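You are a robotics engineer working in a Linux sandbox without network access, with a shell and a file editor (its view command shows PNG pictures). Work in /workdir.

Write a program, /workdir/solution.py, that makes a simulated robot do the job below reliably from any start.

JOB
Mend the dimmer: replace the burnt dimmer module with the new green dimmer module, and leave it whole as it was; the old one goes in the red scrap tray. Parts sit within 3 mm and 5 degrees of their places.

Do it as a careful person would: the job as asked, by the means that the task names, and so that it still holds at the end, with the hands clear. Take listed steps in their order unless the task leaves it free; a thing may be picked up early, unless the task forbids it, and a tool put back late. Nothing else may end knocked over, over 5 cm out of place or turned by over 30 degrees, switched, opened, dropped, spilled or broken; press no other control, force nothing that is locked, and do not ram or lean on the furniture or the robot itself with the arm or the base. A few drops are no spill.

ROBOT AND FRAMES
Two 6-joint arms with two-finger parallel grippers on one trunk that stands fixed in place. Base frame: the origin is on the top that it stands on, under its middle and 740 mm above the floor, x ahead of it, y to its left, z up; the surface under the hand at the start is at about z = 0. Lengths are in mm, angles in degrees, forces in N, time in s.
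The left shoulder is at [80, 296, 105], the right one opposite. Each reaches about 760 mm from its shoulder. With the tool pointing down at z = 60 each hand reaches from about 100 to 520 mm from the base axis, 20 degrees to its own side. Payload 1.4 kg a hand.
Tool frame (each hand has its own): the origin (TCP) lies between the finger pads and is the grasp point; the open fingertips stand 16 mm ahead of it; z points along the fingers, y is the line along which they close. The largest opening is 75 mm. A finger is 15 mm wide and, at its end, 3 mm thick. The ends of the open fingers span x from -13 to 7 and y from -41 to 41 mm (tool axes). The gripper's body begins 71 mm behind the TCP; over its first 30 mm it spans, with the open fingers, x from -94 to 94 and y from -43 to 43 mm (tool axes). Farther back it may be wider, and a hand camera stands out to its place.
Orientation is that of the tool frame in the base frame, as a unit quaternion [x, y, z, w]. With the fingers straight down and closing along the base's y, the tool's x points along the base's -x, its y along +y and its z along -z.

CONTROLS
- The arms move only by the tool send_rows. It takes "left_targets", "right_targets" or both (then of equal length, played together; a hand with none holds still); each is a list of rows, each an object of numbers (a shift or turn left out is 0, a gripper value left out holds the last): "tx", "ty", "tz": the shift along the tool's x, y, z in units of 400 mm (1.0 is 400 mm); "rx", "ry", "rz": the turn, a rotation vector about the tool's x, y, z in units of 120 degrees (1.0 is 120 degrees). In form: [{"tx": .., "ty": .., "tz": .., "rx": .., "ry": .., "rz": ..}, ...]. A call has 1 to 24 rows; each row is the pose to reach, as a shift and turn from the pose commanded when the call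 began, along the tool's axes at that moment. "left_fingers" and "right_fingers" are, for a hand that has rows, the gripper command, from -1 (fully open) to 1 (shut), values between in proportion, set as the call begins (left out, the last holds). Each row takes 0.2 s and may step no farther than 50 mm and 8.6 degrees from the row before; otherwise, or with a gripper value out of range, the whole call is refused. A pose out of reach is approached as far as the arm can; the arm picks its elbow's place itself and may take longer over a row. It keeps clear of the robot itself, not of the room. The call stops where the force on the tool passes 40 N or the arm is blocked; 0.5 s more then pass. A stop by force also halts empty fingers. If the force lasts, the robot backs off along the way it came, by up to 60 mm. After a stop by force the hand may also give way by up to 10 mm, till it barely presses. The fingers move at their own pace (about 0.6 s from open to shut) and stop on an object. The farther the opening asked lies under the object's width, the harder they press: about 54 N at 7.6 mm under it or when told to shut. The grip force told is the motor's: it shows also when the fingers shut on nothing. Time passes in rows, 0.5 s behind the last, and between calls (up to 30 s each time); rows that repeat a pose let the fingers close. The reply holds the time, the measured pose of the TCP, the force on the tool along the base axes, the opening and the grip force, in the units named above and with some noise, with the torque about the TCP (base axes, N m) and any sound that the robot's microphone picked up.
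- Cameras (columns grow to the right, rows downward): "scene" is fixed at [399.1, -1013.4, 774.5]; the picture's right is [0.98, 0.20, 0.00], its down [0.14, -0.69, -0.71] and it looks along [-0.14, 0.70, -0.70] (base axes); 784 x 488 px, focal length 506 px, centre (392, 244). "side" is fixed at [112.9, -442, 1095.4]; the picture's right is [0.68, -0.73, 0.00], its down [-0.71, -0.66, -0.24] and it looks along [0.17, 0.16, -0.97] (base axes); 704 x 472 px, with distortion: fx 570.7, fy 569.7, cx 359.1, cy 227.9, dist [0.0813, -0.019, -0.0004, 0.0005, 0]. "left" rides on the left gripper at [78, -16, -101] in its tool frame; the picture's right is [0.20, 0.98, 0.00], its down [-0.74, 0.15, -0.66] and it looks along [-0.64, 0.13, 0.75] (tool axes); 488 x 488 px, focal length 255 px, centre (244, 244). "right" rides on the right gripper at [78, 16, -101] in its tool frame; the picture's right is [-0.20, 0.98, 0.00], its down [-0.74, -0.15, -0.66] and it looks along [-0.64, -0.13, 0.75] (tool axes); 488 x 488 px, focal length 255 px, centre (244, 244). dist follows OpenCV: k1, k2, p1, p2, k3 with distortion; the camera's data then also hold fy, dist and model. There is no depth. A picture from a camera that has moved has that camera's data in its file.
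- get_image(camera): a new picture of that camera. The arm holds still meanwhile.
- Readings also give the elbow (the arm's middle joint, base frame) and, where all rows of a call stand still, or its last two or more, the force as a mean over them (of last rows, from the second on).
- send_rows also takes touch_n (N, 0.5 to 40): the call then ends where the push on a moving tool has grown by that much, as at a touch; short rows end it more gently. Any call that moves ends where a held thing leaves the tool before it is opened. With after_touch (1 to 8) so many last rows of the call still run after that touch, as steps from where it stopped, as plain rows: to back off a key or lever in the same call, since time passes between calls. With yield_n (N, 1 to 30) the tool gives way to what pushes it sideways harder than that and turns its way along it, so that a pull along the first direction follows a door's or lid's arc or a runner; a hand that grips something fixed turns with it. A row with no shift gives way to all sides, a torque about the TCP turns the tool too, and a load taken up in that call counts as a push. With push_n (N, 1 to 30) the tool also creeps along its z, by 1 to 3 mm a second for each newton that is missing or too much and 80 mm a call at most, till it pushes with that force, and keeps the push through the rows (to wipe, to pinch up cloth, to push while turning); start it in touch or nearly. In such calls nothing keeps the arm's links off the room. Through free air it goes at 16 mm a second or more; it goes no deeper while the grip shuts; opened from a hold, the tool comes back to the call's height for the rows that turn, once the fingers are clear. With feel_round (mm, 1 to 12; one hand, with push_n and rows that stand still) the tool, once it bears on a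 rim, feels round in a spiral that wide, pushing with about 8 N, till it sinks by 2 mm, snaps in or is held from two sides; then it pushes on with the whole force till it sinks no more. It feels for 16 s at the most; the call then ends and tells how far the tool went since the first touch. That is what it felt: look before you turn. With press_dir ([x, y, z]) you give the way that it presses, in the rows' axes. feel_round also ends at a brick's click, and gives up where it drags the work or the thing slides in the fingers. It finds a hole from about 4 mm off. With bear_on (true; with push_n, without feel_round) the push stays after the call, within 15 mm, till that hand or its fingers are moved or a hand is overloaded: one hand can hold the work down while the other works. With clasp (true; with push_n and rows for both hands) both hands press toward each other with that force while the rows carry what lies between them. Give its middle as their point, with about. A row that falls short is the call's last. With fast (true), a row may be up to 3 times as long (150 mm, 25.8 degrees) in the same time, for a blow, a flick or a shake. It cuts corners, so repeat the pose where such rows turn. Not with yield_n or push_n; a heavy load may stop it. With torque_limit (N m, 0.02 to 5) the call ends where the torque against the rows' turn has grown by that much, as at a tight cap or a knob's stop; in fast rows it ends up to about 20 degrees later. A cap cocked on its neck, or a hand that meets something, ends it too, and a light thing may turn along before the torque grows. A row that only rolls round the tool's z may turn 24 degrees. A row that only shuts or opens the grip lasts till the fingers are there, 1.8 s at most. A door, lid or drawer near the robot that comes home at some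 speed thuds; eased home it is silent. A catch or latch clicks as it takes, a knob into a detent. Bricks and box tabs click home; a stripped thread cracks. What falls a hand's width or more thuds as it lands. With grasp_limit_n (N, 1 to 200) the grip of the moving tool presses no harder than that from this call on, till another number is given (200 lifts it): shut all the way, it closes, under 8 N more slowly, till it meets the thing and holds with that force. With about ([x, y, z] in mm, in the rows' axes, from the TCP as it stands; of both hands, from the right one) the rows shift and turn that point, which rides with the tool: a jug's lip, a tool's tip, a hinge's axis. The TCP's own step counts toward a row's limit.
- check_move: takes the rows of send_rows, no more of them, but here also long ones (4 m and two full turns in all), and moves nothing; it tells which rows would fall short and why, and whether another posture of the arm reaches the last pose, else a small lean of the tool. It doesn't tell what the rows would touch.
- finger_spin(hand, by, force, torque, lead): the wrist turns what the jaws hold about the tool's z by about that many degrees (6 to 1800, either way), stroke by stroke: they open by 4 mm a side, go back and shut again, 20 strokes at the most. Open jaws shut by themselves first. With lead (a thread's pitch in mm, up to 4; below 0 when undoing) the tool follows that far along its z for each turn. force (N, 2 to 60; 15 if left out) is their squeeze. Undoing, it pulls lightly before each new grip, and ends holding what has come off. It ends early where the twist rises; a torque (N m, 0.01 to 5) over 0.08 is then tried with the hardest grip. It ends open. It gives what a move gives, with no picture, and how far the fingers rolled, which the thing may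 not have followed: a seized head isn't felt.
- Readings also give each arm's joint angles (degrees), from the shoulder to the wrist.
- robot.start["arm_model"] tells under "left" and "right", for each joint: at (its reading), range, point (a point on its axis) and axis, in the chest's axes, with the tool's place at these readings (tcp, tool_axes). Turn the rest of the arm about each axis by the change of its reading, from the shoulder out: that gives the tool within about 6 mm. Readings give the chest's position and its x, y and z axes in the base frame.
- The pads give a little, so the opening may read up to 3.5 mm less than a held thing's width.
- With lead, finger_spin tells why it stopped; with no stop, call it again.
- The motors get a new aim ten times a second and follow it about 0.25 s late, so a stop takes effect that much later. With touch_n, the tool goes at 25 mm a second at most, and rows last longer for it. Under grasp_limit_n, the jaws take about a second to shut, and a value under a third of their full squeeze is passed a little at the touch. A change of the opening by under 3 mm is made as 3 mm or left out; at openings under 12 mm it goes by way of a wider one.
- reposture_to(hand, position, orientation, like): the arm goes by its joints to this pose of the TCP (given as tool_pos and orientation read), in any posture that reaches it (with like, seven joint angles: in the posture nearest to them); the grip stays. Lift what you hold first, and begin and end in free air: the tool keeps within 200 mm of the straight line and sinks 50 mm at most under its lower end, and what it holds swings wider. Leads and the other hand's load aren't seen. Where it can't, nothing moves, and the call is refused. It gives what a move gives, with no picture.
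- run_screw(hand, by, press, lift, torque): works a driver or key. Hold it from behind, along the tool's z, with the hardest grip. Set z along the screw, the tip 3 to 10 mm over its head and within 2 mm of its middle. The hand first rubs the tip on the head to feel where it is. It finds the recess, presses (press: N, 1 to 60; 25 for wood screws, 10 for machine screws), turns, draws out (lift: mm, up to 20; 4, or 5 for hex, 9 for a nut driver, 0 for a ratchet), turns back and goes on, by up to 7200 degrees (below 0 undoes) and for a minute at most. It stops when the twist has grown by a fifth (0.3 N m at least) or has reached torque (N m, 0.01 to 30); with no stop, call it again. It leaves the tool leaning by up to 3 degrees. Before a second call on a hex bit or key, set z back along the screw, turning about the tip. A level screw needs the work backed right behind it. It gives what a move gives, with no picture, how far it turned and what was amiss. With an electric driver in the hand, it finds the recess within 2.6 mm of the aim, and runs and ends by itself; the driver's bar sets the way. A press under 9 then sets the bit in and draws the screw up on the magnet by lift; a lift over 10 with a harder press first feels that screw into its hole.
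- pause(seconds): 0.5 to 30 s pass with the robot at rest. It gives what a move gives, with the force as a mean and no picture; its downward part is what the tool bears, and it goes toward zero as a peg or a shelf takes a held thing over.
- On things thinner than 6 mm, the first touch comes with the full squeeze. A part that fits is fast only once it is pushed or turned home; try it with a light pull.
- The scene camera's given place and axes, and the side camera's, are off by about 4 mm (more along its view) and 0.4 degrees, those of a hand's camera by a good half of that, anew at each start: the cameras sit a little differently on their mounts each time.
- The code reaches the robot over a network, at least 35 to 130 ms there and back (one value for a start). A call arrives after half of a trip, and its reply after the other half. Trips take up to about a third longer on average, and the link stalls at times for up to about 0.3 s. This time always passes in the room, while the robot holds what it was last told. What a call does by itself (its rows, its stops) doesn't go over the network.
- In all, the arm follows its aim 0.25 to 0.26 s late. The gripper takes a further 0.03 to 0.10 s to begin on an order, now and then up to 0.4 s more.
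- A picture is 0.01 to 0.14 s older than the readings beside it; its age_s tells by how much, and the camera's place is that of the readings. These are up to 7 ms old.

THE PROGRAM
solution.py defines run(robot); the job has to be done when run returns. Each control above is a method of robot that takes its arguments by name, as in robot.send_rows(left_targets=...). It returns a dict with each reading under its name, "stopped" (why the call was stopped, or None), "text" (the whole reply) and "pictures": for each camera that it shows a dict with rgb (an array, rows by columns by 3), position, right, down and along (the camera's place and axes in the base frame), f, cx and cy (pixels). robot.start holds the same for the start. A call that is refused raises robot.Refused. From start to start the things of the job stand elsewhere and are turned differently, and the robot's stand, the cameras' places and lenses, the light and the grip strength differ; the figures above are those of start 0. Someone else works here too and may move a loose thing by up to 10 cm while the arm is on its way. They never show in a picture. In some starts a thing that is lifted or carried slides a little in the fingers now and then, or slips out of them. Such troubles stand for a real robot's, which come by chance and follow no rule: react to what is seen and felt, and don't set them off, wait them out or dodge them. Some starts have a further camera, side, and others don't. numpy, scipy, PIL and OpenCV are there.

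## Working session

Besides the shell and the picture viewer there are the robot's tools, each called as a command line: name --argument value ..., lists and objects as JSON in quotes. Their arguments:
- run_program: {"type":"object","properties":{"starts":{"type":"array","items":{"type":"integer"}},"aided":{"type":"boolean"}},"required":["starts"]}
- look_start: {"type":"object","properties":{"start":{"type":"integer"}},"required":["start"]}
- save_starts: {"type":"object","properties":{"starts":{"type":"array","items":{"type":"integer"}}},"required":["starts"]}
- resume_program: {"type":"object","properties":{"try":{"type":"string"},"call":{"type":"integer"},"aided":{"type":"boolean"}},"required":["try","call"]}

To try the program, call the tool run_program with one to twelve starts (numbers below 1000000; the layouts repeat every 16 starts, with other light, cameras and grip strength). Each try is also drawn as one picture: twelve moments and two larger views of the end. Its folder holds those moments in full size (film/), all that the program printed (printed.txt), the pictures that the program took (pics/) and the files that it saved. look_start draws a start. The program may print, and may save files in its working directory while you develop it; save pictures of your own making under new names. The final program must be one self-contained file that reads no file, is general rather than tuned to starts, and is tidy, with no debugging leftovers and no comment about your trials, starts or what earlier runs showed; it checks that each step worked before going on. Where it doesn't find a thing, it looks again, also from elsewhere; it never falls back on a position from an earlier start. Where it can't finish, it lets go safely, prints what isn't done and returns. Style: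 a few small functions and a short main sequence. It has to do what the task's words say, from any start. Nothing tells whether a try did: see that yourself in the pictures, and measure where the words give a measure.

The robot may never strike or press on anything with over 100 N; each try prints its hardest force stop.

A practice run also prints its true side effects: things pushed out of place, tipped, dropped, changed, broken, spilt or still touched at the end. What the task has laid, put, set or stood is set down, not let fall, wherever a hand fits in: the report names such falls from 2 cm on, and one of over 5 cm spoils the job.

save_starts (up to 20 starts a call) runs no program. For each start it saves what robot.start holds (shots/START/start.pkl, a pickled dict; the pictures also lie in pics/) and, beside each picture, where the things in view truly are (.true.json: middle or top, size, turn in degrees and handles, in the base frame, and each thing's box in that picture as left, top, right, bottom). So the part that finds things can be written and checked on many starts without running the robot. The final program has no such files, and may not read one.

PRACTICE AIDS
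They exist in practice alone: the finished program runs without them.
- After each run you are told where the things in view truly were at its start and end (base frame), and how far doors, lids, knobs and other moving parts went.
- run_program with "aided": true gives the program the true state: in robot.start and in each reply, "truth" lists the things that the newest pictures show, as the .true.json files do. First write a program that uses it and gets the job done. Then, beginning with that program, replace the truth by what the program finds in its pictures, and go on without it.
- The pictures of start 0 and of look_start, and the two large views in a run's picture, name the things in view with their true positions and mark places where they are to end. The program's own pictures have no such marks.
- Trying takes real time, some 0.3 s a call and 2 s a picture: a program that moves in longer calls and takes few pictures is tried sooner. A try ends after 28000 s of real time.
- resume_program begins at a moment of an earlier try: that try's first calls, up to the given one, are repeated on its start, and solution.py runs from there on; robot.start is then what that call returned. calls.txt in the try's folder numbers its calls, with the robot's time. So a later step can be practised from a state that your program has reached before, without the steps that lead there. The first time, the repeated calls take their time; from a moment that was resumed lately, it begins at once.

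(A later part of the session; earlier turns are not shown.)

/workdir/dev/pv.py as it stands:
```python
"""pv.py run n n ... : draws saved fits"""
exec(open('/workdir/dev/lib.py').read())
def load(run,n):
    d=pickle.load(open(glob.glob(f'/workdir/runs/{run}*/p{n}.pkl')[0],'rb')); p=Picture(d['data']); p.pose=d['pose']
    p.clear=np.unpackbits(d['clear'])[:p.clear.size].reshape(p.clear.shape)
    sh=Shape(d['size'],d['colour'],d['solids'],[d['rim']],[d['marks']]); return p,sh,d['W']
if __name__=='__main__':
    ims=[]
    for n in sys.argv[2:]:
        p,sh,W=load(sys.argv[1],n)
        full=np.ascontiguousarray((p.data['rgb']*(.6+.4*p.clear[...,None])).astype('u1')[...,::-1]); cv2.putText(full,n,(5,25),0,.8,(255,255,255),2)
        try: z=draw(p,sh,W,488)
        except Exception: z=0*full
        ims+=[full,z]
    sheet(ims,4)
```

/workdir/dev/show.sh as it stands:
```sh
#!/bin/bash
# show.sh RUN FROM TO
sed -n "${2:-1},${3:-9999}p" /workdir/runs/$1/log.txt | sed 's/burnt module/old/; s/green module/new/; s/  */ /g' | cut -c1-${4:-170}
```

```bash
cd /workdir; dev/show.sh 048_start27 1 60 200 | grep -v "true:"; echo ...; dev/show.sh 048_start27 140 260 200
```

```text
STEP find the things call 2 t 1.8
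 travel left spread 20 least 19.61 ends 21.3 high 0.0 
 travel right spread 20 least 29.63 ends 29.63 high 0.0 
survey leaflet 0.97 [513.47 69.05 0. 0. 0. -42.95] 
survey scrap tray 0.81 [286.15 -82.28 0. 0. 0. 32.92] 
survey dimmer 1.03 [ 376.86 -246.63 0. 0. 0. 70.82] 
survey new module 0.84 [ 483.35 -359.24 0. 0. 0. -23.68] 
STEP take the knob off call 9 t 16.5
choose dimmer [(60, 'right'), (55, 'right'), (53, 'right'), (48, 'right'), (35, 'right')] 
 travel left spread 20 least 21.68 ends 21.68 high 0.0 
 travel right spread 20 least 20.0 ends 20.0 high 0.0 
 spot dimmer 0.99 [ 376.27 -241.59 1.12 -1.42 -4.2 69.27] [p0]
station right 3000 14.94 10.96 [210. 120. 120.] False [ 0.6 -0.22 -0.77] 
station left 3000 16.32 13.22 [150. -30. 60.] False [-0.64 -0. -0.77] 
choose dimmer [(60, 'right'), (-6, 'right'), (53, 'right'), (45, 'right'), (26, 'right')] 
 travel right spread 20 least 14.79 ends 14.79 high 0.0 
 spot dimmer 0.98 [ 376.24 -241.7 0.79 -1.65 -4.32 69.11] [p1]
 offset 0.98 [ -1.03 0.71 50.34 0.3 -179.79 -0.75] [1. 0.3 1.3] [p2]
 miss [-1.02 -0.69 -2.67 0.48 -0.21 0.19] 
take dimmer right 58.0 [-1.1 0.97 0.71 -0.37 -0.19 -0.33] 
 held dimmer 0.95 [ 1.53 -0.47 27.67] [-0.33 -0.47 0.6 -0.09 -0.89 0.16] 
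 travel right spread 0 least 16.16 ends 28.81 high 9.96 
 !! 23 send_rows [] stopped in row 6 (right hand): the held thing left the tool; the commanded pose is now the measured one
 stop [ 0.1 0.1 -0.6] [ 0.34 -0.41 0.02 0.37 0.6 0.52] 
trouble: the right arm was stopped: stopped in row 6 (right hand): the held thing left the tool; the commanded pose is now the measured one
 at call 23
station right 3000 16.15 13.06 [150. 90. 150.] False [ 0.6 -0.22 -0.77] 
station left 3000 16.32 14.17 [ 150. -30. -120.] False [ 0.64 0. -0.77] 
choose dimmer [(-66, 'left'), (-58, 'left'), (-43, 'right'), (-42, 'right'), (-47, 'right'), (-62, 'right')] 
 travel right spread 20 least 21.66 ends 21.69 high 0.0 
 spot dimmer 0.96 [ 334.53 -188.36 8.44 0.63 -4.84 61.84] [p3]
 travel right spread 20 least 11.58 ends 11.6 high 0.0 
 offset 0.96 [ 1.93 1.58 51.4 0.52 160.5 0.69] [-0.1 1.1 0.8] [p4]
 miss [ 1.27 -1.57 -2.17 0.41 -0.5 -0.45] 
take dimmer right 58.4 [ 1.36 -0.99 -0.95 0.5 0.2 -0.09] 
 held dimmer 0.91 [14.09 -0.25 39.14] [ -1.6 -0.36 -12.17 -0.44 -0.41 0.09] 
park dimmer 147.08 [ 360. -240. 0. 0. 0. 90.] 
 travel right spread 20 least 5.59 ends 5.59 high 0.0 
 lower [-0.5 0.21 6.31] [-0.1 -1.1 2.7] 
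 lower [-0.8 -0.29 5.51] [1. 0. 8.2] 
choose dimmer [(-101, 'left'), (23, 'right'), (63, 'right'), (16, 'right'), (56, 'right'), (11, 'right'), (8, 'right'), (-2, 'right')] 
 travel right spread 20 least 13.78 ends 13.78 high 0.0 
 spot dimmer 0.98 [ 365.29 -245.71 3.08 -4.01 -3.09 89.65] [p5]
 offset 0.97 [ -1.59 -1.68 49.77 -179.54 0.72 -0.15] [-0.2 -0.2 0.2] [p6]
 miss [ 1.59 -1.72 -3.21 -0.46 -0.09 -0.46] 
take dimmer right 58.4 [ 0.54 -0.29 -1.11 0.15 0.74 0.38] 
 held dimmer 0.96 [-1.85 -0.13 30.36] [-0.92 0.14 -0.27 -0.26 -0.45 -0.19] 
 travel right spread 0 least 18.54 ends 31.6 high 18.38 
 lower [-1.45 -1.51 9.74] [1.4 0.7 5.7] 
 travel right spread 20 least 20.43 ends 20.43 high 0.0 
 travel left spread 20 least 13.6 ends 13.6 high 0.0 
 travel left spread 20 least 0.06 ends 0.06 high 0.0 
...
 travel right spread 20 least 12.98 ends 12.98 high 46.0 
 held new module 0.72 [10.15 -0.31 24.5 ] [-0.61 0.03 0.44 -0.16 0.14 -0.04] 
 spot dimmer 1.0 [ 145.05 -27.42 8.98 3.89 6.41 -120.12] [p22]
 true: base [160 -55 6] y61 t0 | new [162 -55 39] y-120 t6 | cover [ 361 -216 13] y62 t0 | knob [ 237 -244 9] y64 t0 | old [286 -86 24] y-59 t0
 travel right spread 20 least 4.1 ends 4.1 high 0.0 
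 held new module 0.79 [10.28 -0.33 24.43] [-0.15 -0.02 0.02 -0.05 0.13 0.11] 
 offset 1.0 [ 4.27 3.79 20.03 -10.05 -13.99 179.16] [ 0.1 -0.5 -0.7] [p23]
 true: base [160 -55 6] y61 t0 | new [160 -57 39] y-120 t11 | cover [ 361 -216 13] y62 t0 | knob [ 237 -244 9] y64 t0 | old [286 -86 24] y-59 t0
 miss [ 1.19 1.17 2.27 -0.09 -0.46 -0.49] 
 held new module 0.77 [10.24 -0.38 24.48] [ 0.06 -0.05 -0.03 -0.07 -0.02 -0.16] 
 offset 1.0 [ 3.02 2.43 22.13 -9.04 -14.09 178.1 ] [ 0. -0.3 1. ] [p24]
 true: base [160 -55 6] y61 t0 | new [159 -56 41] y-120 t10 | cover [ 361 -216 13] y62 t0 | knob [ 237 -244 9] y64 t0 | old [286 -86 24] y-59 t0
 miss [ 0.19 0.17 -0.14 -0.03 0.06 0.66] 
 held new module 0.71 [10. -0.33 24.74] [ 0.31 0.05 -0.16 0.13 -0.27 -0.09] 
 offset 1.0 [ 0.08 -0.39 4.36 -0.53 -0.36 179.98] [-1.4 -2.5 7.3] [p25]
 true: base [158 -47 6] y61 t0 | new [158 -47 24] y-119 t0 | cover [ 361 -216 13] y62 t0 | knob [ 237 -244 9] y64 t0 | old [286 -86 24] y-59 t0
 travel right spread 20 least 31.99 ends 31.99 high 0.0 
 spot dimmer 0.89 [ 144.45 -16.34 11.63 4.46 5.63 -120.29] [p26]
 true: base [157 -47 6] y61 t0 | new [157 -47 24] y-119 t0 | cover [ 361 -216 13] y62 t0 | knob [ 237 -244 9] y64 t0 | old [286 -86 24] y-59 t0
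check new module 0.85 [ 0.59 -0.53 0.24 -1.1 -0.49 -0. ] [p27]
 true: base [157 -47 6] y61 t0 | new [157 -47 24] y-119 t0 | cover [ 361 -216 13] y62 t0 | knob [ 237 -244 9] y64 t0 | old [286 -86 24] y-59 t0
STEP fit the cover call 171 t 333.7
choose cover [(63, 'right'), (38, 'right'), (16, 'right'), (-53, 'right')] 
 travel right spread 20 least 23.55 ends 23.55 high 0.0 
 spot cover 0.98 [ 363.65 -207.63 0.48 5.18 -0.41 -120.07] [p28]
 true: base [157 -47 6] y61 t0 | new [157 -47 24] y-119 t0 | cover [ 361 -216 13] y62 t0 | knob [ 237 -244 9] y64 t0 | old [286 -86 24] y-59 t0
 offset 1.0 [ 0.24 0.03 43.11 179.58 -0.48 -0.04] [0.4 0.5 1. ] [p29]
 true: base [157 -47 6] y61 t0 | new [157 -47 24] y-119 t0 | cover [ 361 -216 13] y62 t0 | knob [ 237 -244 9] y64 t0 | old [286 -86 24] y-59 t0
 miss [-0.24 0.04 -1.89 0.42 0.03 -0.3 ] 
take cover right 58.4 [-0.3 1.34 0.88 -0.85 -0.31 0.49] 
 held cover 0.98 [ 1.97 -0.78 19.92] [ 1.58 0.77 0.16 0.61 0.62 -0.21] 
 travel right spread 20 least 9.58 ends 9.58 high 21.89 
 held cover 0.87 [ 1.93 -0.85 19.92] [-0.04 0.06 -0. 0.16 0.06 -0.02] 
 spot dimmer 0.53 [ 142.72 -18.94 7.15 4.07 5.24 -120.21] [p30]
 true: base [157 -47 6] y61 t0 | new [157 -47 24] y-119 t0 | cover [ 120 -108 70] y61 t6 | knob [ 237 -244 9] y64 t0 | old [286 -86 24] y-59 t0
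trouble: the dimmer is not where it was expected
 at call 183
 true: base [157 -47 6] y61 t0 | new [157 -47 24] y-119 t0 | cover [ 120 -108 70] y61 t6 | knob [ 237 -244 9] y64 t0 | old [286 -86 24] y-59 t0
 travel right spread 20 least 24.11 ends 24.11 high 152.37 
 travel left spread 20 least 25.38 ends 29.81 high 0.0 
 spot dimmer 0.92 [ 154.84 -50.6 4.3 -1.08 -0.63 -116.97] [p31]
 true: base [157 -47 6] y61 t0 | new [157 -47 24] y-119 t0 | cover [ 194 -502 231] y-58 t29 | knob [ 237 -244 9] y64 t0 | old [286 -86 24] y-59 t0
 travel left spread 20 least 26.73 ends 29.63 high 0.0 
park cover 112.49 [ 210. -540. 0. -0. -0. -150.] 
 travel right spread 20 least -25.0 ends -25.0 high 153.8 
 lower [-1.95 -3.37 7.78] [0.6 1.4 5.7] 
choose cover [(23, 'right'), (23, 'right'), (3, 'right'), (3, 'right'), (-12, 'right'), (-12, 'right')] 
 travel right spread 20 least 4.0 ends 4.0 high 0.0 
 spot cover 0.98 [ 205.29 -553.6 6.08 -0.94 -7.47 -150.47] [p32]
 true: base [157 -47 6] y61 t0 | new [157 -47 24] y-119 t0 | cover [ 216 -523 13] y31 t0 | knob [ 237 -244 9] y64 t0 | old [286 -86 24] y-59 t0
 offset 0.97 [ -0.11 2.23 42.52 -0.47 -179.88 0.42] [-1.1 1. 1. ] [p33]
 true: base [157 -47 6] y61 t0 | new [157 -47 24] y-119 t0 | cover [ 216 -523 13] y31 t0 | knob [ 237 -244 9] y64 t0 | old [286 -86 24] y-59 t0
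 miss [-0.12 -2.24 -2.47 -0.27 -0.12 -0.3 ] 
take cover right 58.4 [ 1.3 -0.2 -0.45 -0.06 0.22 0.28] 
 held cover 0.93 [-1.67 -0.06 21.32] [ 0.29 -0.06 0.12 0.61 -0.01 -0.09] 
park cover 116.9 [ 210. -570. 0. -0. -0. -150.] 
 travel right spread 20 least 33.67 ends 33.67 high 0.0 
 lower [-0.51 -0.26 8.97] [-0.3 -1. 7.6] 
choose cover [(23, 'right'), (23, 'right'), (3, 'right'), (3, 'right'), (-12, 'right'), (-12, 'right'), (-96, 'right')] 
 travel right spread 20 least 28.94 ends 28.94 high 0.0 
 spot cover 1.0 [ 211.74 -577.17 6.49 -1.13 -7.27 -150.7 ] [p34]
 true: base [157 -47 6] y61 t0 | new [157 -47 24] y-119 t0 | cover [ 223 -546 13] y31 t0 | knob [ 237 -244 9] y64 t0 | old [286 -86 24] y-59 t0
 offset 0.95 [ 0.65 2.29 42.21 -0.43 -179.93 0.76] [-0.4 0.8 1.3] [p35]
 true: base [157 -47 6] y61 t0 | new [157 -47 24] y-119 t0 | cover [ 223 -546 13] y31 t0 | knob [ 237 -244 9] y64 t0 | old [286 -86 24] y-59 t0
 miss [ 0.64 -2.32 -2.77 -0.48 -0.06 -0.27] 
take cover right 58.4 [-0.59 -0.53 0.84 0.02 -0.68 0.37] 
 held cover 0.93 [ 0.55 -0.14 19.95] [ 0.28 -0.14 0.21 0.52 -0.08 0.17] 
park cover 117.88 [ 210. -600. 0. -0. -0. -150.] 
 travel right spread 20 least 27.98 ends 27.98 high 0.0 
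 lower [-0.37 -0.35 8.45] [-0.5 -0.7 6.3] 
trouble: no arm can bring the cover to its place
 at call 229
 true: base [157 -47 6] y61 t0 | new [157 -47 24] y-119 t0 | cover [ 224 -573 13] y31 t0 | knob [ 237 -244 9] y64 t0 | old [286 -86 24] y-59 t0
choose cover [(32, 'right'), (36, 'right'), (5, 'right'), (11, 'right'), (0, 'right'), (2, 'right'), (-46, 'right')] 
 travel right spread 20 least 29.03 ends 29.03 high 0.0 
 spot cover 0.99 [ 217.51 -597.96 7.53 0.63 -6.78 -149.72] [p36]
 true: base [157 -47 6] y61 t0 | new [157 -47 24] y-119 t0 | cover [ 224 -573 13] y31 t0 | knob [ 237 -244 9] y64 t0 | old [286 -86 24] y-59 t0
 offset 1.0 [ -0.55 0.27 40.96 179.8 0.28 -0.03] [ 0.4 0. -0.2] [p37]
 true: base [157 -47 6] y61 t0 | new [157 -47 24] y-119 t0 | cover [ 224 -573 13] y31 t0 | knob [ 237 -244 9] y64 t0 | old [286 -86 24] y-59 t0
 miss [ 0.55 0.28 -4.04 0.2 0.02 0.18] 
take cover right 58.4 [-0.5 0.47 0.15 -0.19 -0.03 -0.01] 
 held cover 0.94 [ 0.71 -0.75 20.65] [ 0.19 0.75 0.2 0.94 0.47 -0.14] 
park cover 118.63 [ 210. -600. 0. -0. -0. -150.] 
 travel right spread 20 least 35.0 ends 35.0 high 0.0 
 lower [-2.18 -1.33 9.25] [ 0.7 -0.1 6.5] 
choose cover [(29, 'right'), (25, 'right'), (13, 'right'), (17, 'right'), (-8, 'right'), (-7, 'right'), (-50, 'right')] 
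 travel right spread 20 least 28.26 ends 28.26 high 0.0 
 spot cover 1.0 [ 203.89 -610.14 6.79 -1.63 -7.62 -149.54] [p38]
 true: base [157 -47 6] y61 t0 | new [157 -47 24] y-119 t0 | cover [ 216 -579 13] y32 t0 | knob [ 237 -244 9] y64 t0 | old [286 -86 24] y-59 t0
 offset 0.87 [ -0.91 0.9 41.14 -0.47 -179.83 0.33] [-0.7 0.2 0.5] [p39]
 true: base [157 -47 6] y61 t0 | new [157 -47 24] y-119 t0 | cover [ 216 -579 13] y32 t0 | knob [ 237 -244 9] y64 t0 | old [286 -86 24] y-59 t0
 miss [-0.91 -0.91 -3.86 -0.21 -0.17 -0.3 ] 
take cover right 58.4 [ 2.24 0.19 -2.19 0.27 0.38 0.18] 
 held cover 0.92 [-1.41 -0.22 22.98] [-0.99 -0.21 0.2 -0.01 0.51 0.04] 
park cover 119.29 [ 210. -630. 0. -0. -0. -150.] 
 travel right spread 20 least 30.82 ends 30.82 high 0.0 
 lower [-2.73 -0.65 8.42] [ 0.3 -1.9 6.4] 
 !! 260 send_rows ['heard: thud'] None
choose cover [(25, 'right'), (24, 'right'), (14, 'right'), (5, 'right'), (-6, 'right'), (0, 'right'), (-53, 'right')] 
 travel right spread 20 least 15.0 ends 15.0 high 0.0 
 spot cover 0.25 [ 208.75 -677.68 -18.34 0.58 -0.32 131.47] [p40]
 true: base [157 -47 6] y61 t0 | new [157 -47 24] y-119 t0 | cover [-205 242 -727] y-91 t180 | knob [ 237 -244 9] y64 t0 | old [286 -86 24] y-59 t0
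 travel right spread 20 least 27.55 ends 27.55 high 0.0 
 spot cover 0.3 [ 176.89 -638.92 1.41 0.81 -0.25 130.97] [p41]
 true: base [157 -47 6] y61 t0 | new [157 -47 24] y-119 t0 | cover [-205 242 -727] y-91 t180 | knob [ 237 -244 9] y64 t0 | old [286 -86 24] y-59 t0
 travel right spread 20 least 27.28 ends 27.28 high 0.0 
 spot cover 0.29 [ 227.68 -683.15 -0.8 -0.37 0.15 129.96] [p42]
 true: base [157 -47 6] y61 t0 | new [157 -47 24] y-119 t0 | cover [-205 242 -727] y-91 t180 | knob [ 237 -244 9] y64 t0 | old [286 -86 24] y-59 t0
trouble: the cover is not where it was expected
 at call 267
 true: base [157 -47 6] y61 t0 | new [157 -47 24] y-119 t0 | cover [-205 242 -727] y-91 t180 | knob [ 237 -244 9] y64 t0 | old [286 -86 24] y-59 t0
 travel right spread 20 least 29.35 ends 29.35 high 0.0 
 spot cover 0.03 [ 232.74 -596.81 -1.36 0.21 0. -150.04] [p43]
 true: base [157 -47 6] y61 t0 | new [157 -47 24] y-119 t0 | cover [-205 242 -727] y-91 t180 | knob [ 237 -244 9] y64 t0 | old [286 -86 24] y-59 t0
 travel right spread 20 least 37.37 ends 37.83 high 0.0 
 spot cover 0.0 [ 45.88 -639.27 13.26 0.11 -0.07 132.9 ] [p44]
 true: base [157 -47 6] y61 t0 | new [157 -47 24] y-119 t0 | cover [-205 242 -727] y-91 t180 | knob [ 237 -244 9] y64 t0 | old [286 -86 24] y-59 t0
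 travel right spread 20 least 27.76 ends 27.76 high 0.0 
 spot cover 0.24 [ 67.32 -521.59 -18.61 -0.23 0.13 131.51] [p45]
 true: base [157 -47 6] y61 t0 | new [157 -47 24] y-119 t0 | cover [-205 242 -727] y-91 t180 | knob [ 237 -244 9] y64 t0 | old [286 -86 24] y-59 t0
 travel right spread 20 least 27.12 ends 27.76 high 0.0 
```

```bash
cd /workdir; dev/show.sh 048_start20 80 135 200; python dev/pv.py 048_start20 $(grep -o "\[p[0-9]*\]" <(sed -n 80,120p runs/048_start20/log.txt) | tr -d '[]p' | head -6)
```

```text
 travel left spread 20 least 28.83 ends 34.07 high 0.0 
 spot dimmer 0.97 [295.82 177.9 2. -2.97 0.43 -90.21] [p12]
 true: base [300 181 6] y-91 t0 | new [247 48 20] y-112 t0 | cover [418 333 13] y-91 t0 | knob [414 207 9] y-91 t0 | old [300 180 24] y-91 t0
 offset 0.91 [ 0.26 -5.42 52.82 0. 130.17 -0.73] [-1. 0.4 0.8] [p13]
 true: base [300 181 6] y-91 t0 | new [247 48 20] y-112 t0 | cover [418 333 13] y-91 t0 | knob [414 207 9] y-91 t0 | old [300 180 24] y-91 t0
 miss [-2.28 5.38 -2.3 -0.53 -0.17 0.25] 
 offset 0.84 [ 0.18 0.95 56.47 0.04 130.01 0.35] [-0.7 -0.1 -0.6] [p14]
 true: base [300 181 6] y-91 t0 | new [247 48 20] y-112 t0 | cover [418 333 13] y-91 t0 | knob [414 207 9] y-91 t0 | old [300 180 24] y-91 t0
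 miss [ 0.47 -0.95 0.16 0.24 -0.01 -0.14] 
take old left 37.0 [-0.53 1.51 0.46 -0.14 -0.51 -0.29] 
 held old 0.99 [22.9 0.22 16.77] [-0.92 0.21 -0.23 -0.31 -1.62 -0.79] 
 travel left spread 6 least 28.82 ends 28.82 high 0.0 
 held old 0.73 [14.72 -0.43 11.74] [ 1.6 -0.65 9.47 0.22 9.6 -0.23] 
 spot scrap tray 0.74 [ 693.33 160.34 0.5 -1.3 -1.96 -177.26] [p15]
 true: base [299 181 6] y-91 t0 | new [247 48 20] y-112 t0 | cover [418 333 13] y-91 t0 | knob [414 207 9] y-91 t0 | old [621 192 78] y-27 t3
 travel left spread 20 least 32.42 ends 32.42 high 0.0 
 held old 0.73 [13.3 -0.46 14.29] [ 2.91 0.04 -0.12 0.18 -0. -0.01] 
 spot scrap tray 0.73 [ 694.15 159.76 -2.09 -0.9 -2.53 -177.76] [p16]
 true: base [299 181 6] y-91 t0 | new [247 48 20] y-112 t0 | cover [418 333 13] y-91 t0 | knob [414 207 9] y-91 t0 | old [589 133 74] y-28 t3
 travel left spread 20 least 27.72 ends 27.72 high 0.0 
 held old 0.78 [11.61 -0.57 17.33] [ 3.48 -0.03 -0.14 0.01 0.09 0.05] 
 spot scrap tray 0.9 [ 693.53 164.16 3.08 -1.56 -2.25 -177.49] [p17]
 true: base [299 181 6] y-91 t0 | new [247 48 20] y-112 t0 | cover [418 333 13] y-91 t0 | knob [414 207 9] y-91 t0 | old [651 248 78] y-27 t2
 travel left spread 20 least 18.98 ends 18.98 high 0.0 
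 lower [ 1.38 -2.4 8.72] [0.9 0.5 0.9] 
 lower [ 4.08 -3.2 9.02] [0.4 0.1 1.4] 
 lower [ 4.78 -3.7 8.82] [-0.3 0.4 2.2] 
 lower [ 5.08 -3.7 8.52] [-1.1 1.2 7. ] 
trouble: the old is not in the tray
 at call 119
 true: base [299 181 6] y-91 t0 | new [247 48 20] y-112 t0 | cover [418 333 13] y-91 t0 | knob [414 207 9] y-91 t0 | old [674 164 24] y-26 t0
choose old [(38, 'left')] 
 travel left spread 20 least 18.8 ends 18.8 high 0.0 
 spot old 0.31 [681.24 160.99 29.47 -3. -1.9 -27.16] [p18]
 true: base [299 181 6] y-91 t0 | new [247 48 20] y-112 t0 | cover [418 333 13] y-91 t0 | knob [414 207 9] y-91 t0 | old [674 164 24] y-26 t0
 travel left spread 20 least 18.27 ends 18.45 high 0.0 
 spot old 0.49 [690.36 154.77 21.47 -2.75 -1.65 -27.68] [p19]
 true: base [299 181 6] y-91 t0 | new [247 48 20] y-112 t0 | cover [418 333 13] y-91 t0 | knob [414 207 9] y-91 t0 | old [674 164 24] y-26 t0
 travel left spread 20 least 11.97 ends 11.97 high 0.0 
 spot old 0.3 [706.67 151. -7.35 -0.21 -0.02 -16.37] [p20]
 true: base [299 181 6] y-91 t0 | new [247 48 20] y-112 t0 | cover [418 333 13] y-91 t0 | knob [414 207 9] y-91 t0 | old [674 164 24] y-26 t0
trouble: the old is not where it was expected
 at call 128
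 true: base [299 181 6] y-91 t0 | new [247 48 20] y-112 t0 | cover [418 333 13] y-91 t0 | knob [414 207 9] y-91 t0 | old [674 164 24] y-26 t0
 travel left spread 20 least 31.21 ends 31.54 high 0.0 
 spot old 0.29 [399.78 306.16 7.35 0.33 0.26 -87.98] [p21]
 true: base [299 181 6] y-91 t0 | new [247 48 20] y-112 t0 | cover [418 333 13] y-91 t0 | knob [414 207 9] y-91 t0
 travel left spread 20 least 44.72 ends 44.72 high 0.0 
 spot old 0.45 [303.74 135.11 0.07 -0.19 0.35 -89.72] [p22]
 true: base [299 181 6] y-91 t0 | new [247 48 20] y-112 t0 | cover [418 333 13] y-91 t0 | knob [414 207 9] y-91 t0
 travel left spread 20 least 37.83 ends 37.83 high 0.0 
 spot old 0.49 [418.8 368.83 3.24 0.05 -0.07 -0.7 ] [p23]
 true: base [299 181 6] y-91 t0 | new [247 48 20] y-112 t0 | cover [418 333 13] y-91 t0 | knob [414 207 9] y-91 t0
 travel left spread 20 least 33.09 ends 33.09 high 0.0 
 spot old 0.43 [386.12 295.37 18.2 0.05 0.18 3.3 ] [p24]
 true: base [299 181 6] y-91 t0 | new [247 48 20] y-112 t0 | cover [418 333 13] y-91 t0 | knob [414 207 9] y-91 t0
```

```bash
cd /workdir; cat dev/pv.py; cat src/c_edges.py src/e_parts.py src/f_see.py; python dev/pv.py 048_start20 15 16 17 18 19 20
```

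```text
"""pv.py run n n ... : draws saved fits"""
exec(open('/workdir/dev/lib.py').read())
def load(run,n):
    d=pickle.load(open(glob.glob(f'/workdir/runs/{run}*/p{n}.pkl')[0],'rb')); p=Picture(d['data']); p.pose=d['pose']
    p.clear=np.unpackbits(d['clear'])[:p.clear.size].reshape(p.clear.shape)
    sh=Shape(d['size'],d['colour'],d['solids'],[d['rim']],[d['marks']]); return p,sh,d['W']
if __name__=='__main__':
    ims=[]
    for n in sys.argv[2:]:
        p,sh,W=load(sys.argv[1],n)
        full=np.ascontiguousarray((p.data['rgb']*(.6+.4*p.clear[...,None])).astype('u1')[...,::-1]); cv2.putText(full,n,(5,25),0,.8,(255,255,255),2)
        try: z=draw(p,sh,W,488)
        except Exception: z=0*full
        ims+=[full,z]
    sheet(ims,4)


# ---------------------------------------------------------------- shapes: edges to be seen and convex solids

BOTH = (-1, 1)
BENCH, PALE, TAN, RED, GREEN, DARK, OTHER = range(1, 8)
LIGHTER, COOLER, WARMER, WHITER = np.array([[.5, .35, .15], [0, .2, .8], [1, 0, -.8], [1, 0, 0]])
YELLOWER, GREENER, BLUER, REDDER = np.array([[.7, .3, -1], [-.3, 1, -.7], [-.3, -.6, .9], [1, -.5, -.5]])


def line(a, b, out, tint):
    """Edge points as rows: place, way along, way out, the tint that is stronger inside, and a flag."""
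    a, b = np.array(a, float), np.array(b, float)
    count = max(2, int(norm(b - a) / 2 + .37))
    places = a + ((np.arange(count) + .5) / count)[:, None] * (b - a)
    return np.c_[places, np.tile(np.r_[(b - a) / norm(b - a), out, tint, 0], (count, 1))]


def rect(a, b, z, tint, x=0, y=0, corner=1.5):
    long = [line((x + corner - a, y + s * b, z), (x + a - corner, y + s * b, z), (0, s, 0), tint) for s in BOTH]
    short = [line((x + s * a, y + corner - b, z), (x + s * a, y + b - corner, z), (s, 0, 0), tint) for s in BOTH]
    return np.vstack(long + short)


def ring(r, z, tint, x=0, y=0):
    angle = np.linspace(0, 2 * np.pi, max(10, int(3 * r + .37)), endpoint=False)
    out = np.c_[np.cos(angle), np.sin(angle), 0 * angle]
    return np.c_[out * r + (x, y, z), np.cross((0, 0, 1), out), out, np.tile(np.r_[tint, 0], (len(out), 1))]


def outline(edges):
    """Flag top edges that show only where the side below them is turned away."""
    return np.c_[edges[:, :12], np.ones(len(edges))]


def block(a, b, low, high, x=0, y=0):
    """A solid as rows: a face's normal and its distance from the origin."""
    return np.c_[np.r_[np.eye(3), -np.eye(3)], [a + x, b + y, high, a - x, b - y, -low]]


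def drum(r, low, high):
    angle = np.arange(16) * np.pi / 8
    sides = np.c_[np.cos(angle), np.sin(angle), 0 * angle, 0 * angle + .98 * r]
    return np.r_[sides, [[0, 0, 1, high], [0, 0, -1, -low]]]


class Shape:
    """The origin lies under its middle; size is half length, half width and height; marks are inner edges."""

    def __init__(self, size, colour, solids, rim, marks=(), hull=None):
        self.size, self.colour, self.solids = np.array(size, float), colour, solids
        self.rim, self.marks = np.vstack(rim), np.vstack([np.zeros((0, 13)), *marks])
        self.hull = block(*size[:2], 0, size[2]) if hull is None else hull
        self.corners = np.array([(x, y, z) for x in BOTH for y in BOTH for z in (0, 1)]) * self.size

    def under(self, top, z):
        """This shape with another one seated on it at height z."""
        lifted = [solid + np.c_[0 * solid[:, :3], z * solid[:, 2]] for solid in top.solids]
        rim, marks = top.rim + z * np.eye(13)[2], top.marks + z * np.eye(13)[2]
        edges = ([self.rim, rim], [self.marks, marks]) if top.colour == self.colour else ([self.rim], [self.marks, rim, marks])
        return Shape(np.maximum(self.size, top.size + (0, 0, z)), self.colour, self.solids + lifted, *edges)

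    def entry(self, eye, points):
        """How far on the way from the eye to each point the shape is met (1 at the point, inf if never)."""
        met = np.full(len(points), np.inf)
        for solid in self.solids:
            rate = (points - eye) @ solid[:, :3].T + 1e-9
            share = (solid[:, 3] - .3 - solid[:, :3] @ eye) / rate
            near, far = np.where(rate < 0, share, 0).max(1), np.where(rate > 0, share, np.inf).min(1)
            met = np.minimum(met, np.where(near < far, near, np.inf))
        return met


FLOOR, EAR, RIM, KNOB_SEAT, SHAFT = 4, 8, 12, 34, 43
PLATE = Shape((73, 29.5, EAR), PALE, [block(73, 29.5, 0, 7.5)],
              [outline(rect(73, 29.5, 7.5, LIGHTER, corner=8)), rect(73, 29.5, .3, WARMER, corner=8)],
              [ring(2.1, 7.8, -LIGHTER, 63 * s) for s in BOTH])
BASE = Shape((73, 29.5, RIM), PALE, PLATE.solids + [block(49.8, 26.8, EAR, 11.5)], [PLATE.rim],
             [PLATE.marks, rect(29.3, 19.3, RIM, -LIGHTER), *(ring(3.8, RIM, -LIGHTER, 39 * s) for s in BOTH)])
BOARD = [block(29, 19, 0, 18.1), drum(7.45, 18, 23.6), drum(2.9, 23, 38.5),
         *(block(4.25, 12.85, 18, 23.8, 22 * s) for s in BOTH), *(block(7.8, 2.85, 18, 22, 0, 13.9 * s) for s in BOTH)]
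POT = [outline(ring(7.45, 23.6, WHITER)), outline(ring(2.7, 38.7, WHITER))]
FITTINGS = [edges for s in BOTH for edges in (
    outline(rect(4.25, 12.85, 23.8, BLUER, 22 * s, 0, 1)), rect(4.25, 12.85, 18.1, BLUER, 22 * s, 0, 1),
    rect(7.8, 2.85, 18.1, -GREENER, 0, 13.9 * s, 1), *(ring(2.6, 24.2, WHITER, 22 * s, 7 * t) for t in BOTH))]
OLD = Shape((29, 19, 39), DARK, BOARD, [outline(rect(29.1, 19.05, 18.1, -COOLER)), rect(29, 19, 1.6, -COOLER)], POT)
NEW = Shape((29, 19, 39), GREEN, BOARD, [outline(rect(29.1, 19.05, 18.1, GREENER)), rect(29.1, 19.05, 17, GREENER)],
            POT + FITTINGS + [rect(29, 19, 1.6, -COOLER)])
LID = Shape((52.5, 29.5, 25), PALE, [block(52.5, 29.5, 0, 23.9)], [outline(rect(52.5, 29.5, 23.9, LIGHTER))],
            [ring(4.2, 25, -LIGHTER), *(line((x * s, -13, 25), (x * s, 13, 25), (out * s, 0, 0), -LIGHTER)
                                        for s in BOTH for x, out in ((29.2, -1), (44.6, 1)))])
COVER = Shape(LID.size, PALE, LID.solids, [LID.rim, rect(52.5, 29.5, 0, WARMER)], [LID.marks])
KNOB = Shape((16, 16, 18), TAN, [drum(15.5, 0, 15)], [outline(ring(15.7, 16, YELLOWER)), ring(15.7, 0, YELLOWER)])
COVERED = PLATE.under(LID, EAR)
WHOLE = COVERED.under(KNOB, KNOB_SEAT)
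TRAY = Shape((65, 50, 30), RED, [block(65, 50, 0, 29)],
             [outline(rect(65, 50, 29, REDDER, corner=8)), rect(65, 50, 1, REDDER, corner=8)])
LEAFLET = Shape((210, 97, 265), PALE, [],
                [line((-210, y, z), (210, y, z), (0, .454 * s, .891 * s), LIGHTER) for y, z, s in ((-97, 0, -1), (37, 265, 1))]
                + [line((210 * s, -97, 0), (210 * s, y, z), (s, 0, 0), LIGHTER) for s in BOTH for y, z in ((37, 265), (97, 0))],
                hull=np.r_[block(210, 97, 0, 265), [[0, -.891, .454, 86], [0, .975, .221, 105]]])
FINGER = np.array([(7, 0, 16), (7, 2, 16), (8, 26, -60), (-70, 0, -60)], float)
FINGERS = Shape((0, 0, 0), DARK, [],
                [line(np.multiply(a, (1, s, 1)), np.multiply(b, (1, s, 1)), (0, out * s, 0), -COOLER) for s in BOTH
                 for a, b, out in (((-7.4, 36.45, 8), (-37.55, 38.25, -25), -1), ((7.55, 39.15, 13), (7.45, 42.2, -3), 1),
                                   ((7.7, 42.3, -10), (7.6, 54.85, -40), 1))])


# ---------------------------------------------------------------- finding shapes in pictures

# The worth of an edge by what lies inside (rows) and outside it: not shown, bench, something else, the shape's colour.
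PAIRS = np.array([[0, 0, 0, 0], [-.3, -.3, -.3, -.3], [0, .3, 0, -.1], [.2, 1, .5, .1]])


class Picture:
    """A picture with its camera's pose, each pixel's colour class, and a mask of what it shows clearly."""

    def __init__(self, data):
        self.data = data
        axes = Rotation.from_matrix(np.c_[data['right'], data['down'], data['along']])
        self.pose = pose(axes.as_matrix(), data['position'])
        self.smooth = cv2.GaussianBlur(data['rgb'].astype('f4'), (0, 0), .6)
        self.clear = np.zeros(self.smooth.shape[:2], 'u1')
        self.clear[4:-4, 4:-4] = 1
        r, g, b = np.log(self.smooth + 4).transpose(2, 0, 1)
        warm, green, light = r - b, g - (r + b) / 2, (r + g + b) / 3
        blue = (abs(warm + .42) < .25) & (abs(green - .05) < .08)
        light -= np.median(light[blue]) if blue.mean() > .05 else 4.4
        self.colour = np.select(
            [(green > .19) & (abs(warm + .3) < .55), (warm > .4) & (green < -.15), light < -.65, blue,
             (abs(warm - .65) < .3) & (green > .04), (abs(warm - .05) < .25) & (light > .3)],
            [GREEN, RED, DARK, BENCH, TAN, PALE], OTHER).astype('u1')

    def project(self, T, points):
        """The pixels of points that are carried by pose T."""
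        points = apply(inv(self.pose) @ T, points)
        xy = points[..., :2] / points[..., 2:].clip(1)
        if 'dist' in self.data:
            r2 = (xy ** 2).sum(-1, keepdims=True).clip(0, 1.5)
            xy = xy * (1 + self.data['dist'][0] * r2 + self.data['dist'][1] * r2 ** 2)
        return xy * (self.data['f'], self.data.get('fy', self.data['f'])) + (self.data['cx'] - .5, self.data['cy'] - .5)

    def classes(self, T, points):
        """The colour class at each point; 0 where the picture doesn't show it."""
        at = (self.project(T, points) + .5).clip(0, np.array(self.clear.shape[::-1]) - 1).astype(int)
        return (self.colour * self.clear)[at[..., 1], at[..., 0]]

    def hide(self, T, points):
        """Leave out the outline of these points."""
        hull = cv2.convexHull(np.int32(self.project(T, points).clip(-2000, 2000)))
        cv2.fillPoly(self.clear, [hull], 0)
        cv2.polylines(self.clear, [hull], True, 0, 5)

    def hide_balls(self, centres, radii):
        depths = apply(inv(self.pose), centres)[:, 2]
        for at, depth, r in zip(self.project(np.eye(4), centres), depths, radii):
            if depth > r and abs(at).max() < 1200:
                cv2.circle(self.clear, np.int32(at).tolist(), int(self.data['f'] * (r + 6) / depth), 0, -1)


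def likeness(picture, shape, poses, edges, margin):
    """How well these edges part the shape's colour from the bench, at each pose."""
    kind = np.full(8, 2)
    kind[shape.colour], kind[BENCH], kind[0] = 3, 1, 0
    inside, outside = (kind[picture.classes(poses, edges[:, :3] + s * margin * edges[:, 6:9])] for s in BOTH)
    score = PAIRS[inside, outside].mean(-1)
    if shape.colour != PALE:
        score -= (picture.classes(poses, edges[:12, :3] + 2 * shape.size[1] * edges[:12, 6:9]) == shape.colour).mean(-1)
    return score


def search(pictures, shape, middle, span, height=0):
    """Where, within span of the middle, the shape lies on the bench by its colour, and how well it matches."""
    rng, step = np.random.default_rng(0), .4 * shape.size[1]
    count = min(int(12 * span[0] * span[1] * shape.size[0] / step ** 3), 150000)
    tries = rng.uniform(-1, 1, (count, 4)) * (*span, 180, 0) + (*middle[:2], 0, 0)
    for scale, kept in ((1, 200), (.7, 100), (.5, 50), (.35, 25), (.25, 12), (.18, 8), (.12, 5), (.12, 1)):
        edges, margin = rng.permutation(shape.rim)[:int(30 / scale)], max(scale * step, 3)
        scores = np.hstack([norm([likeness(picture, shape, flat(*some.T), edges, margin).clip(0) for picture in pictures], axis=0)
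                            for some in np.array_split(tries, len(tries) // 4000 + 1)])
        best = tries[np.argsort(-scores)[:kept]]
        near = best.repeat(15, 0) + rng.normal(size=(15 * len(best), 4)) * (.6 * step, .6 * step, 12, height) * scale
        tries = np.vstack([best + (0, 0, yaw, 0) for yaw in (0, 90, 180)] + [near])
    return flat(*best[0]), scores.max()


def find_edges(picture, edges, T, reach):
    """For each edge point: the nearest such edge in the picture, its normal there, and a weight."""
    at, along, out = (picture.project(T, edges[:, :3] + d) for d in (0, .1 * edges[:, 3:6], .1 * edges[:, 6:9]))
    normal = (along - at)[:, ::-1] * (-1, 1)
    normal *= (np.where((normal * (out - at)).sum(1) < 0, -1, 1) / norm(normal, axis=1))[:, None]
    steps = np.arange(-reach - 1, reach + 1.1, .5)
    grid = (at[:, None] + steps[:, None] * normal[:, None]).astype('f4')
    across = cv2.remap(picture.smooth, grid, None, cv2.INTER_CUBIC, borderMode=cv2.BORDER_REPLICATE)
    tint = (across * edges[:, None, 9:12]).sum(2)
    drop, steps = tint[:, :-4] - tint[:, 4:], steps[3:-3]
    a, b, c = drop[:, :-2], drop[:, 1:-1], drop[:, 2:]
    peaks = (b >= a) * (b > c) * b.clip(0)
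    best = np.arange(len(at)), (peaks * np.exp(-.5 * (steps / reach) ** 2)).argmax(1)
    offset = steps[best[1]] + .25 * (a - c)[best] / np.minimum((a - 2 * b + c)[best], -1e-6)
    weight = (peaks[best] / 20).clip(0, 1) * (peaks[best] > 5)
    return at + normal * offset.clip(-reach, reach)[:, None], normal, weight


def edges_in_view(picture, shape, T):
    edges, eye = np.r_[shape.rim, shape.marks], (inv(T) @ picture.pose)[:3, 3]
    facing = ((eye - edges[:, :3]) * edges[:, 6:9]).sum(1) * edges[:, 12] > 0
    return edges[(picture.classes(T, edges[:, :3]) > 0) & ~facing & (shape.entry(eye, edges[:, :3]) > 1)]


def fit(picture, shape, guess, reaches=(8, 6, 4, 3, 2, 2), doubt=(10, 10, 10, 3, 3, 3)):
    """The shape's pose near the guess by its edges, and the share of them that the picture bears out."""
    T, prior = guess, np.diag(1 / np.array(doubt, float) ** 2)
    probes = np.array([twist(v) for v in np.r_[np.zeros((1, 6)), np.eye(6) * 1e-3]])
    for reach in reaches:
        seen = edges_in_view(picture, shape, T)
        if len(seen) < 15:
            return guess, 0
        found, normal, weight = find_edges(picture, seen, T, reach)
        for narrow in (3, 6, 9, 12):
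            miss = ((picture.project(T @ probes, seen[:, :3]) - found) * normal).sum(-1)
            slope, miss = (miss[1:] - miss[0]) / 1e-3, miss[0]
            trust = weight / (1 + (miss / max(.4, reach / narrow)) ** 2) ** 2
            pull = slope @ (trust * miss) + prior @ untwist(inv(guess) @ T)
            T = T @ twist(-np.linalg.solve((slope * trust) @ slope.T + prior, pull))
    return T, np.sum((weight > 0) & (abs(miss) < 1)) / max(len(seen), min(40, len(shape.rim) / 3))


def best_fit(picture, shape, guess, **options):
    """The best of the fits from the guess and from round about it."""
    best = guess, 0
    for nudge in [(0, 0, 0)] + [4 * k * s * axis for k in (1, 2) for axis in np.eye(3) for s in BOTH]:
        best = max(best, fit(picture, shape, guess @ shift(*nudge), **options), key=lambda result: result[1])
        if best[1] > .88:
            break
    return best
```

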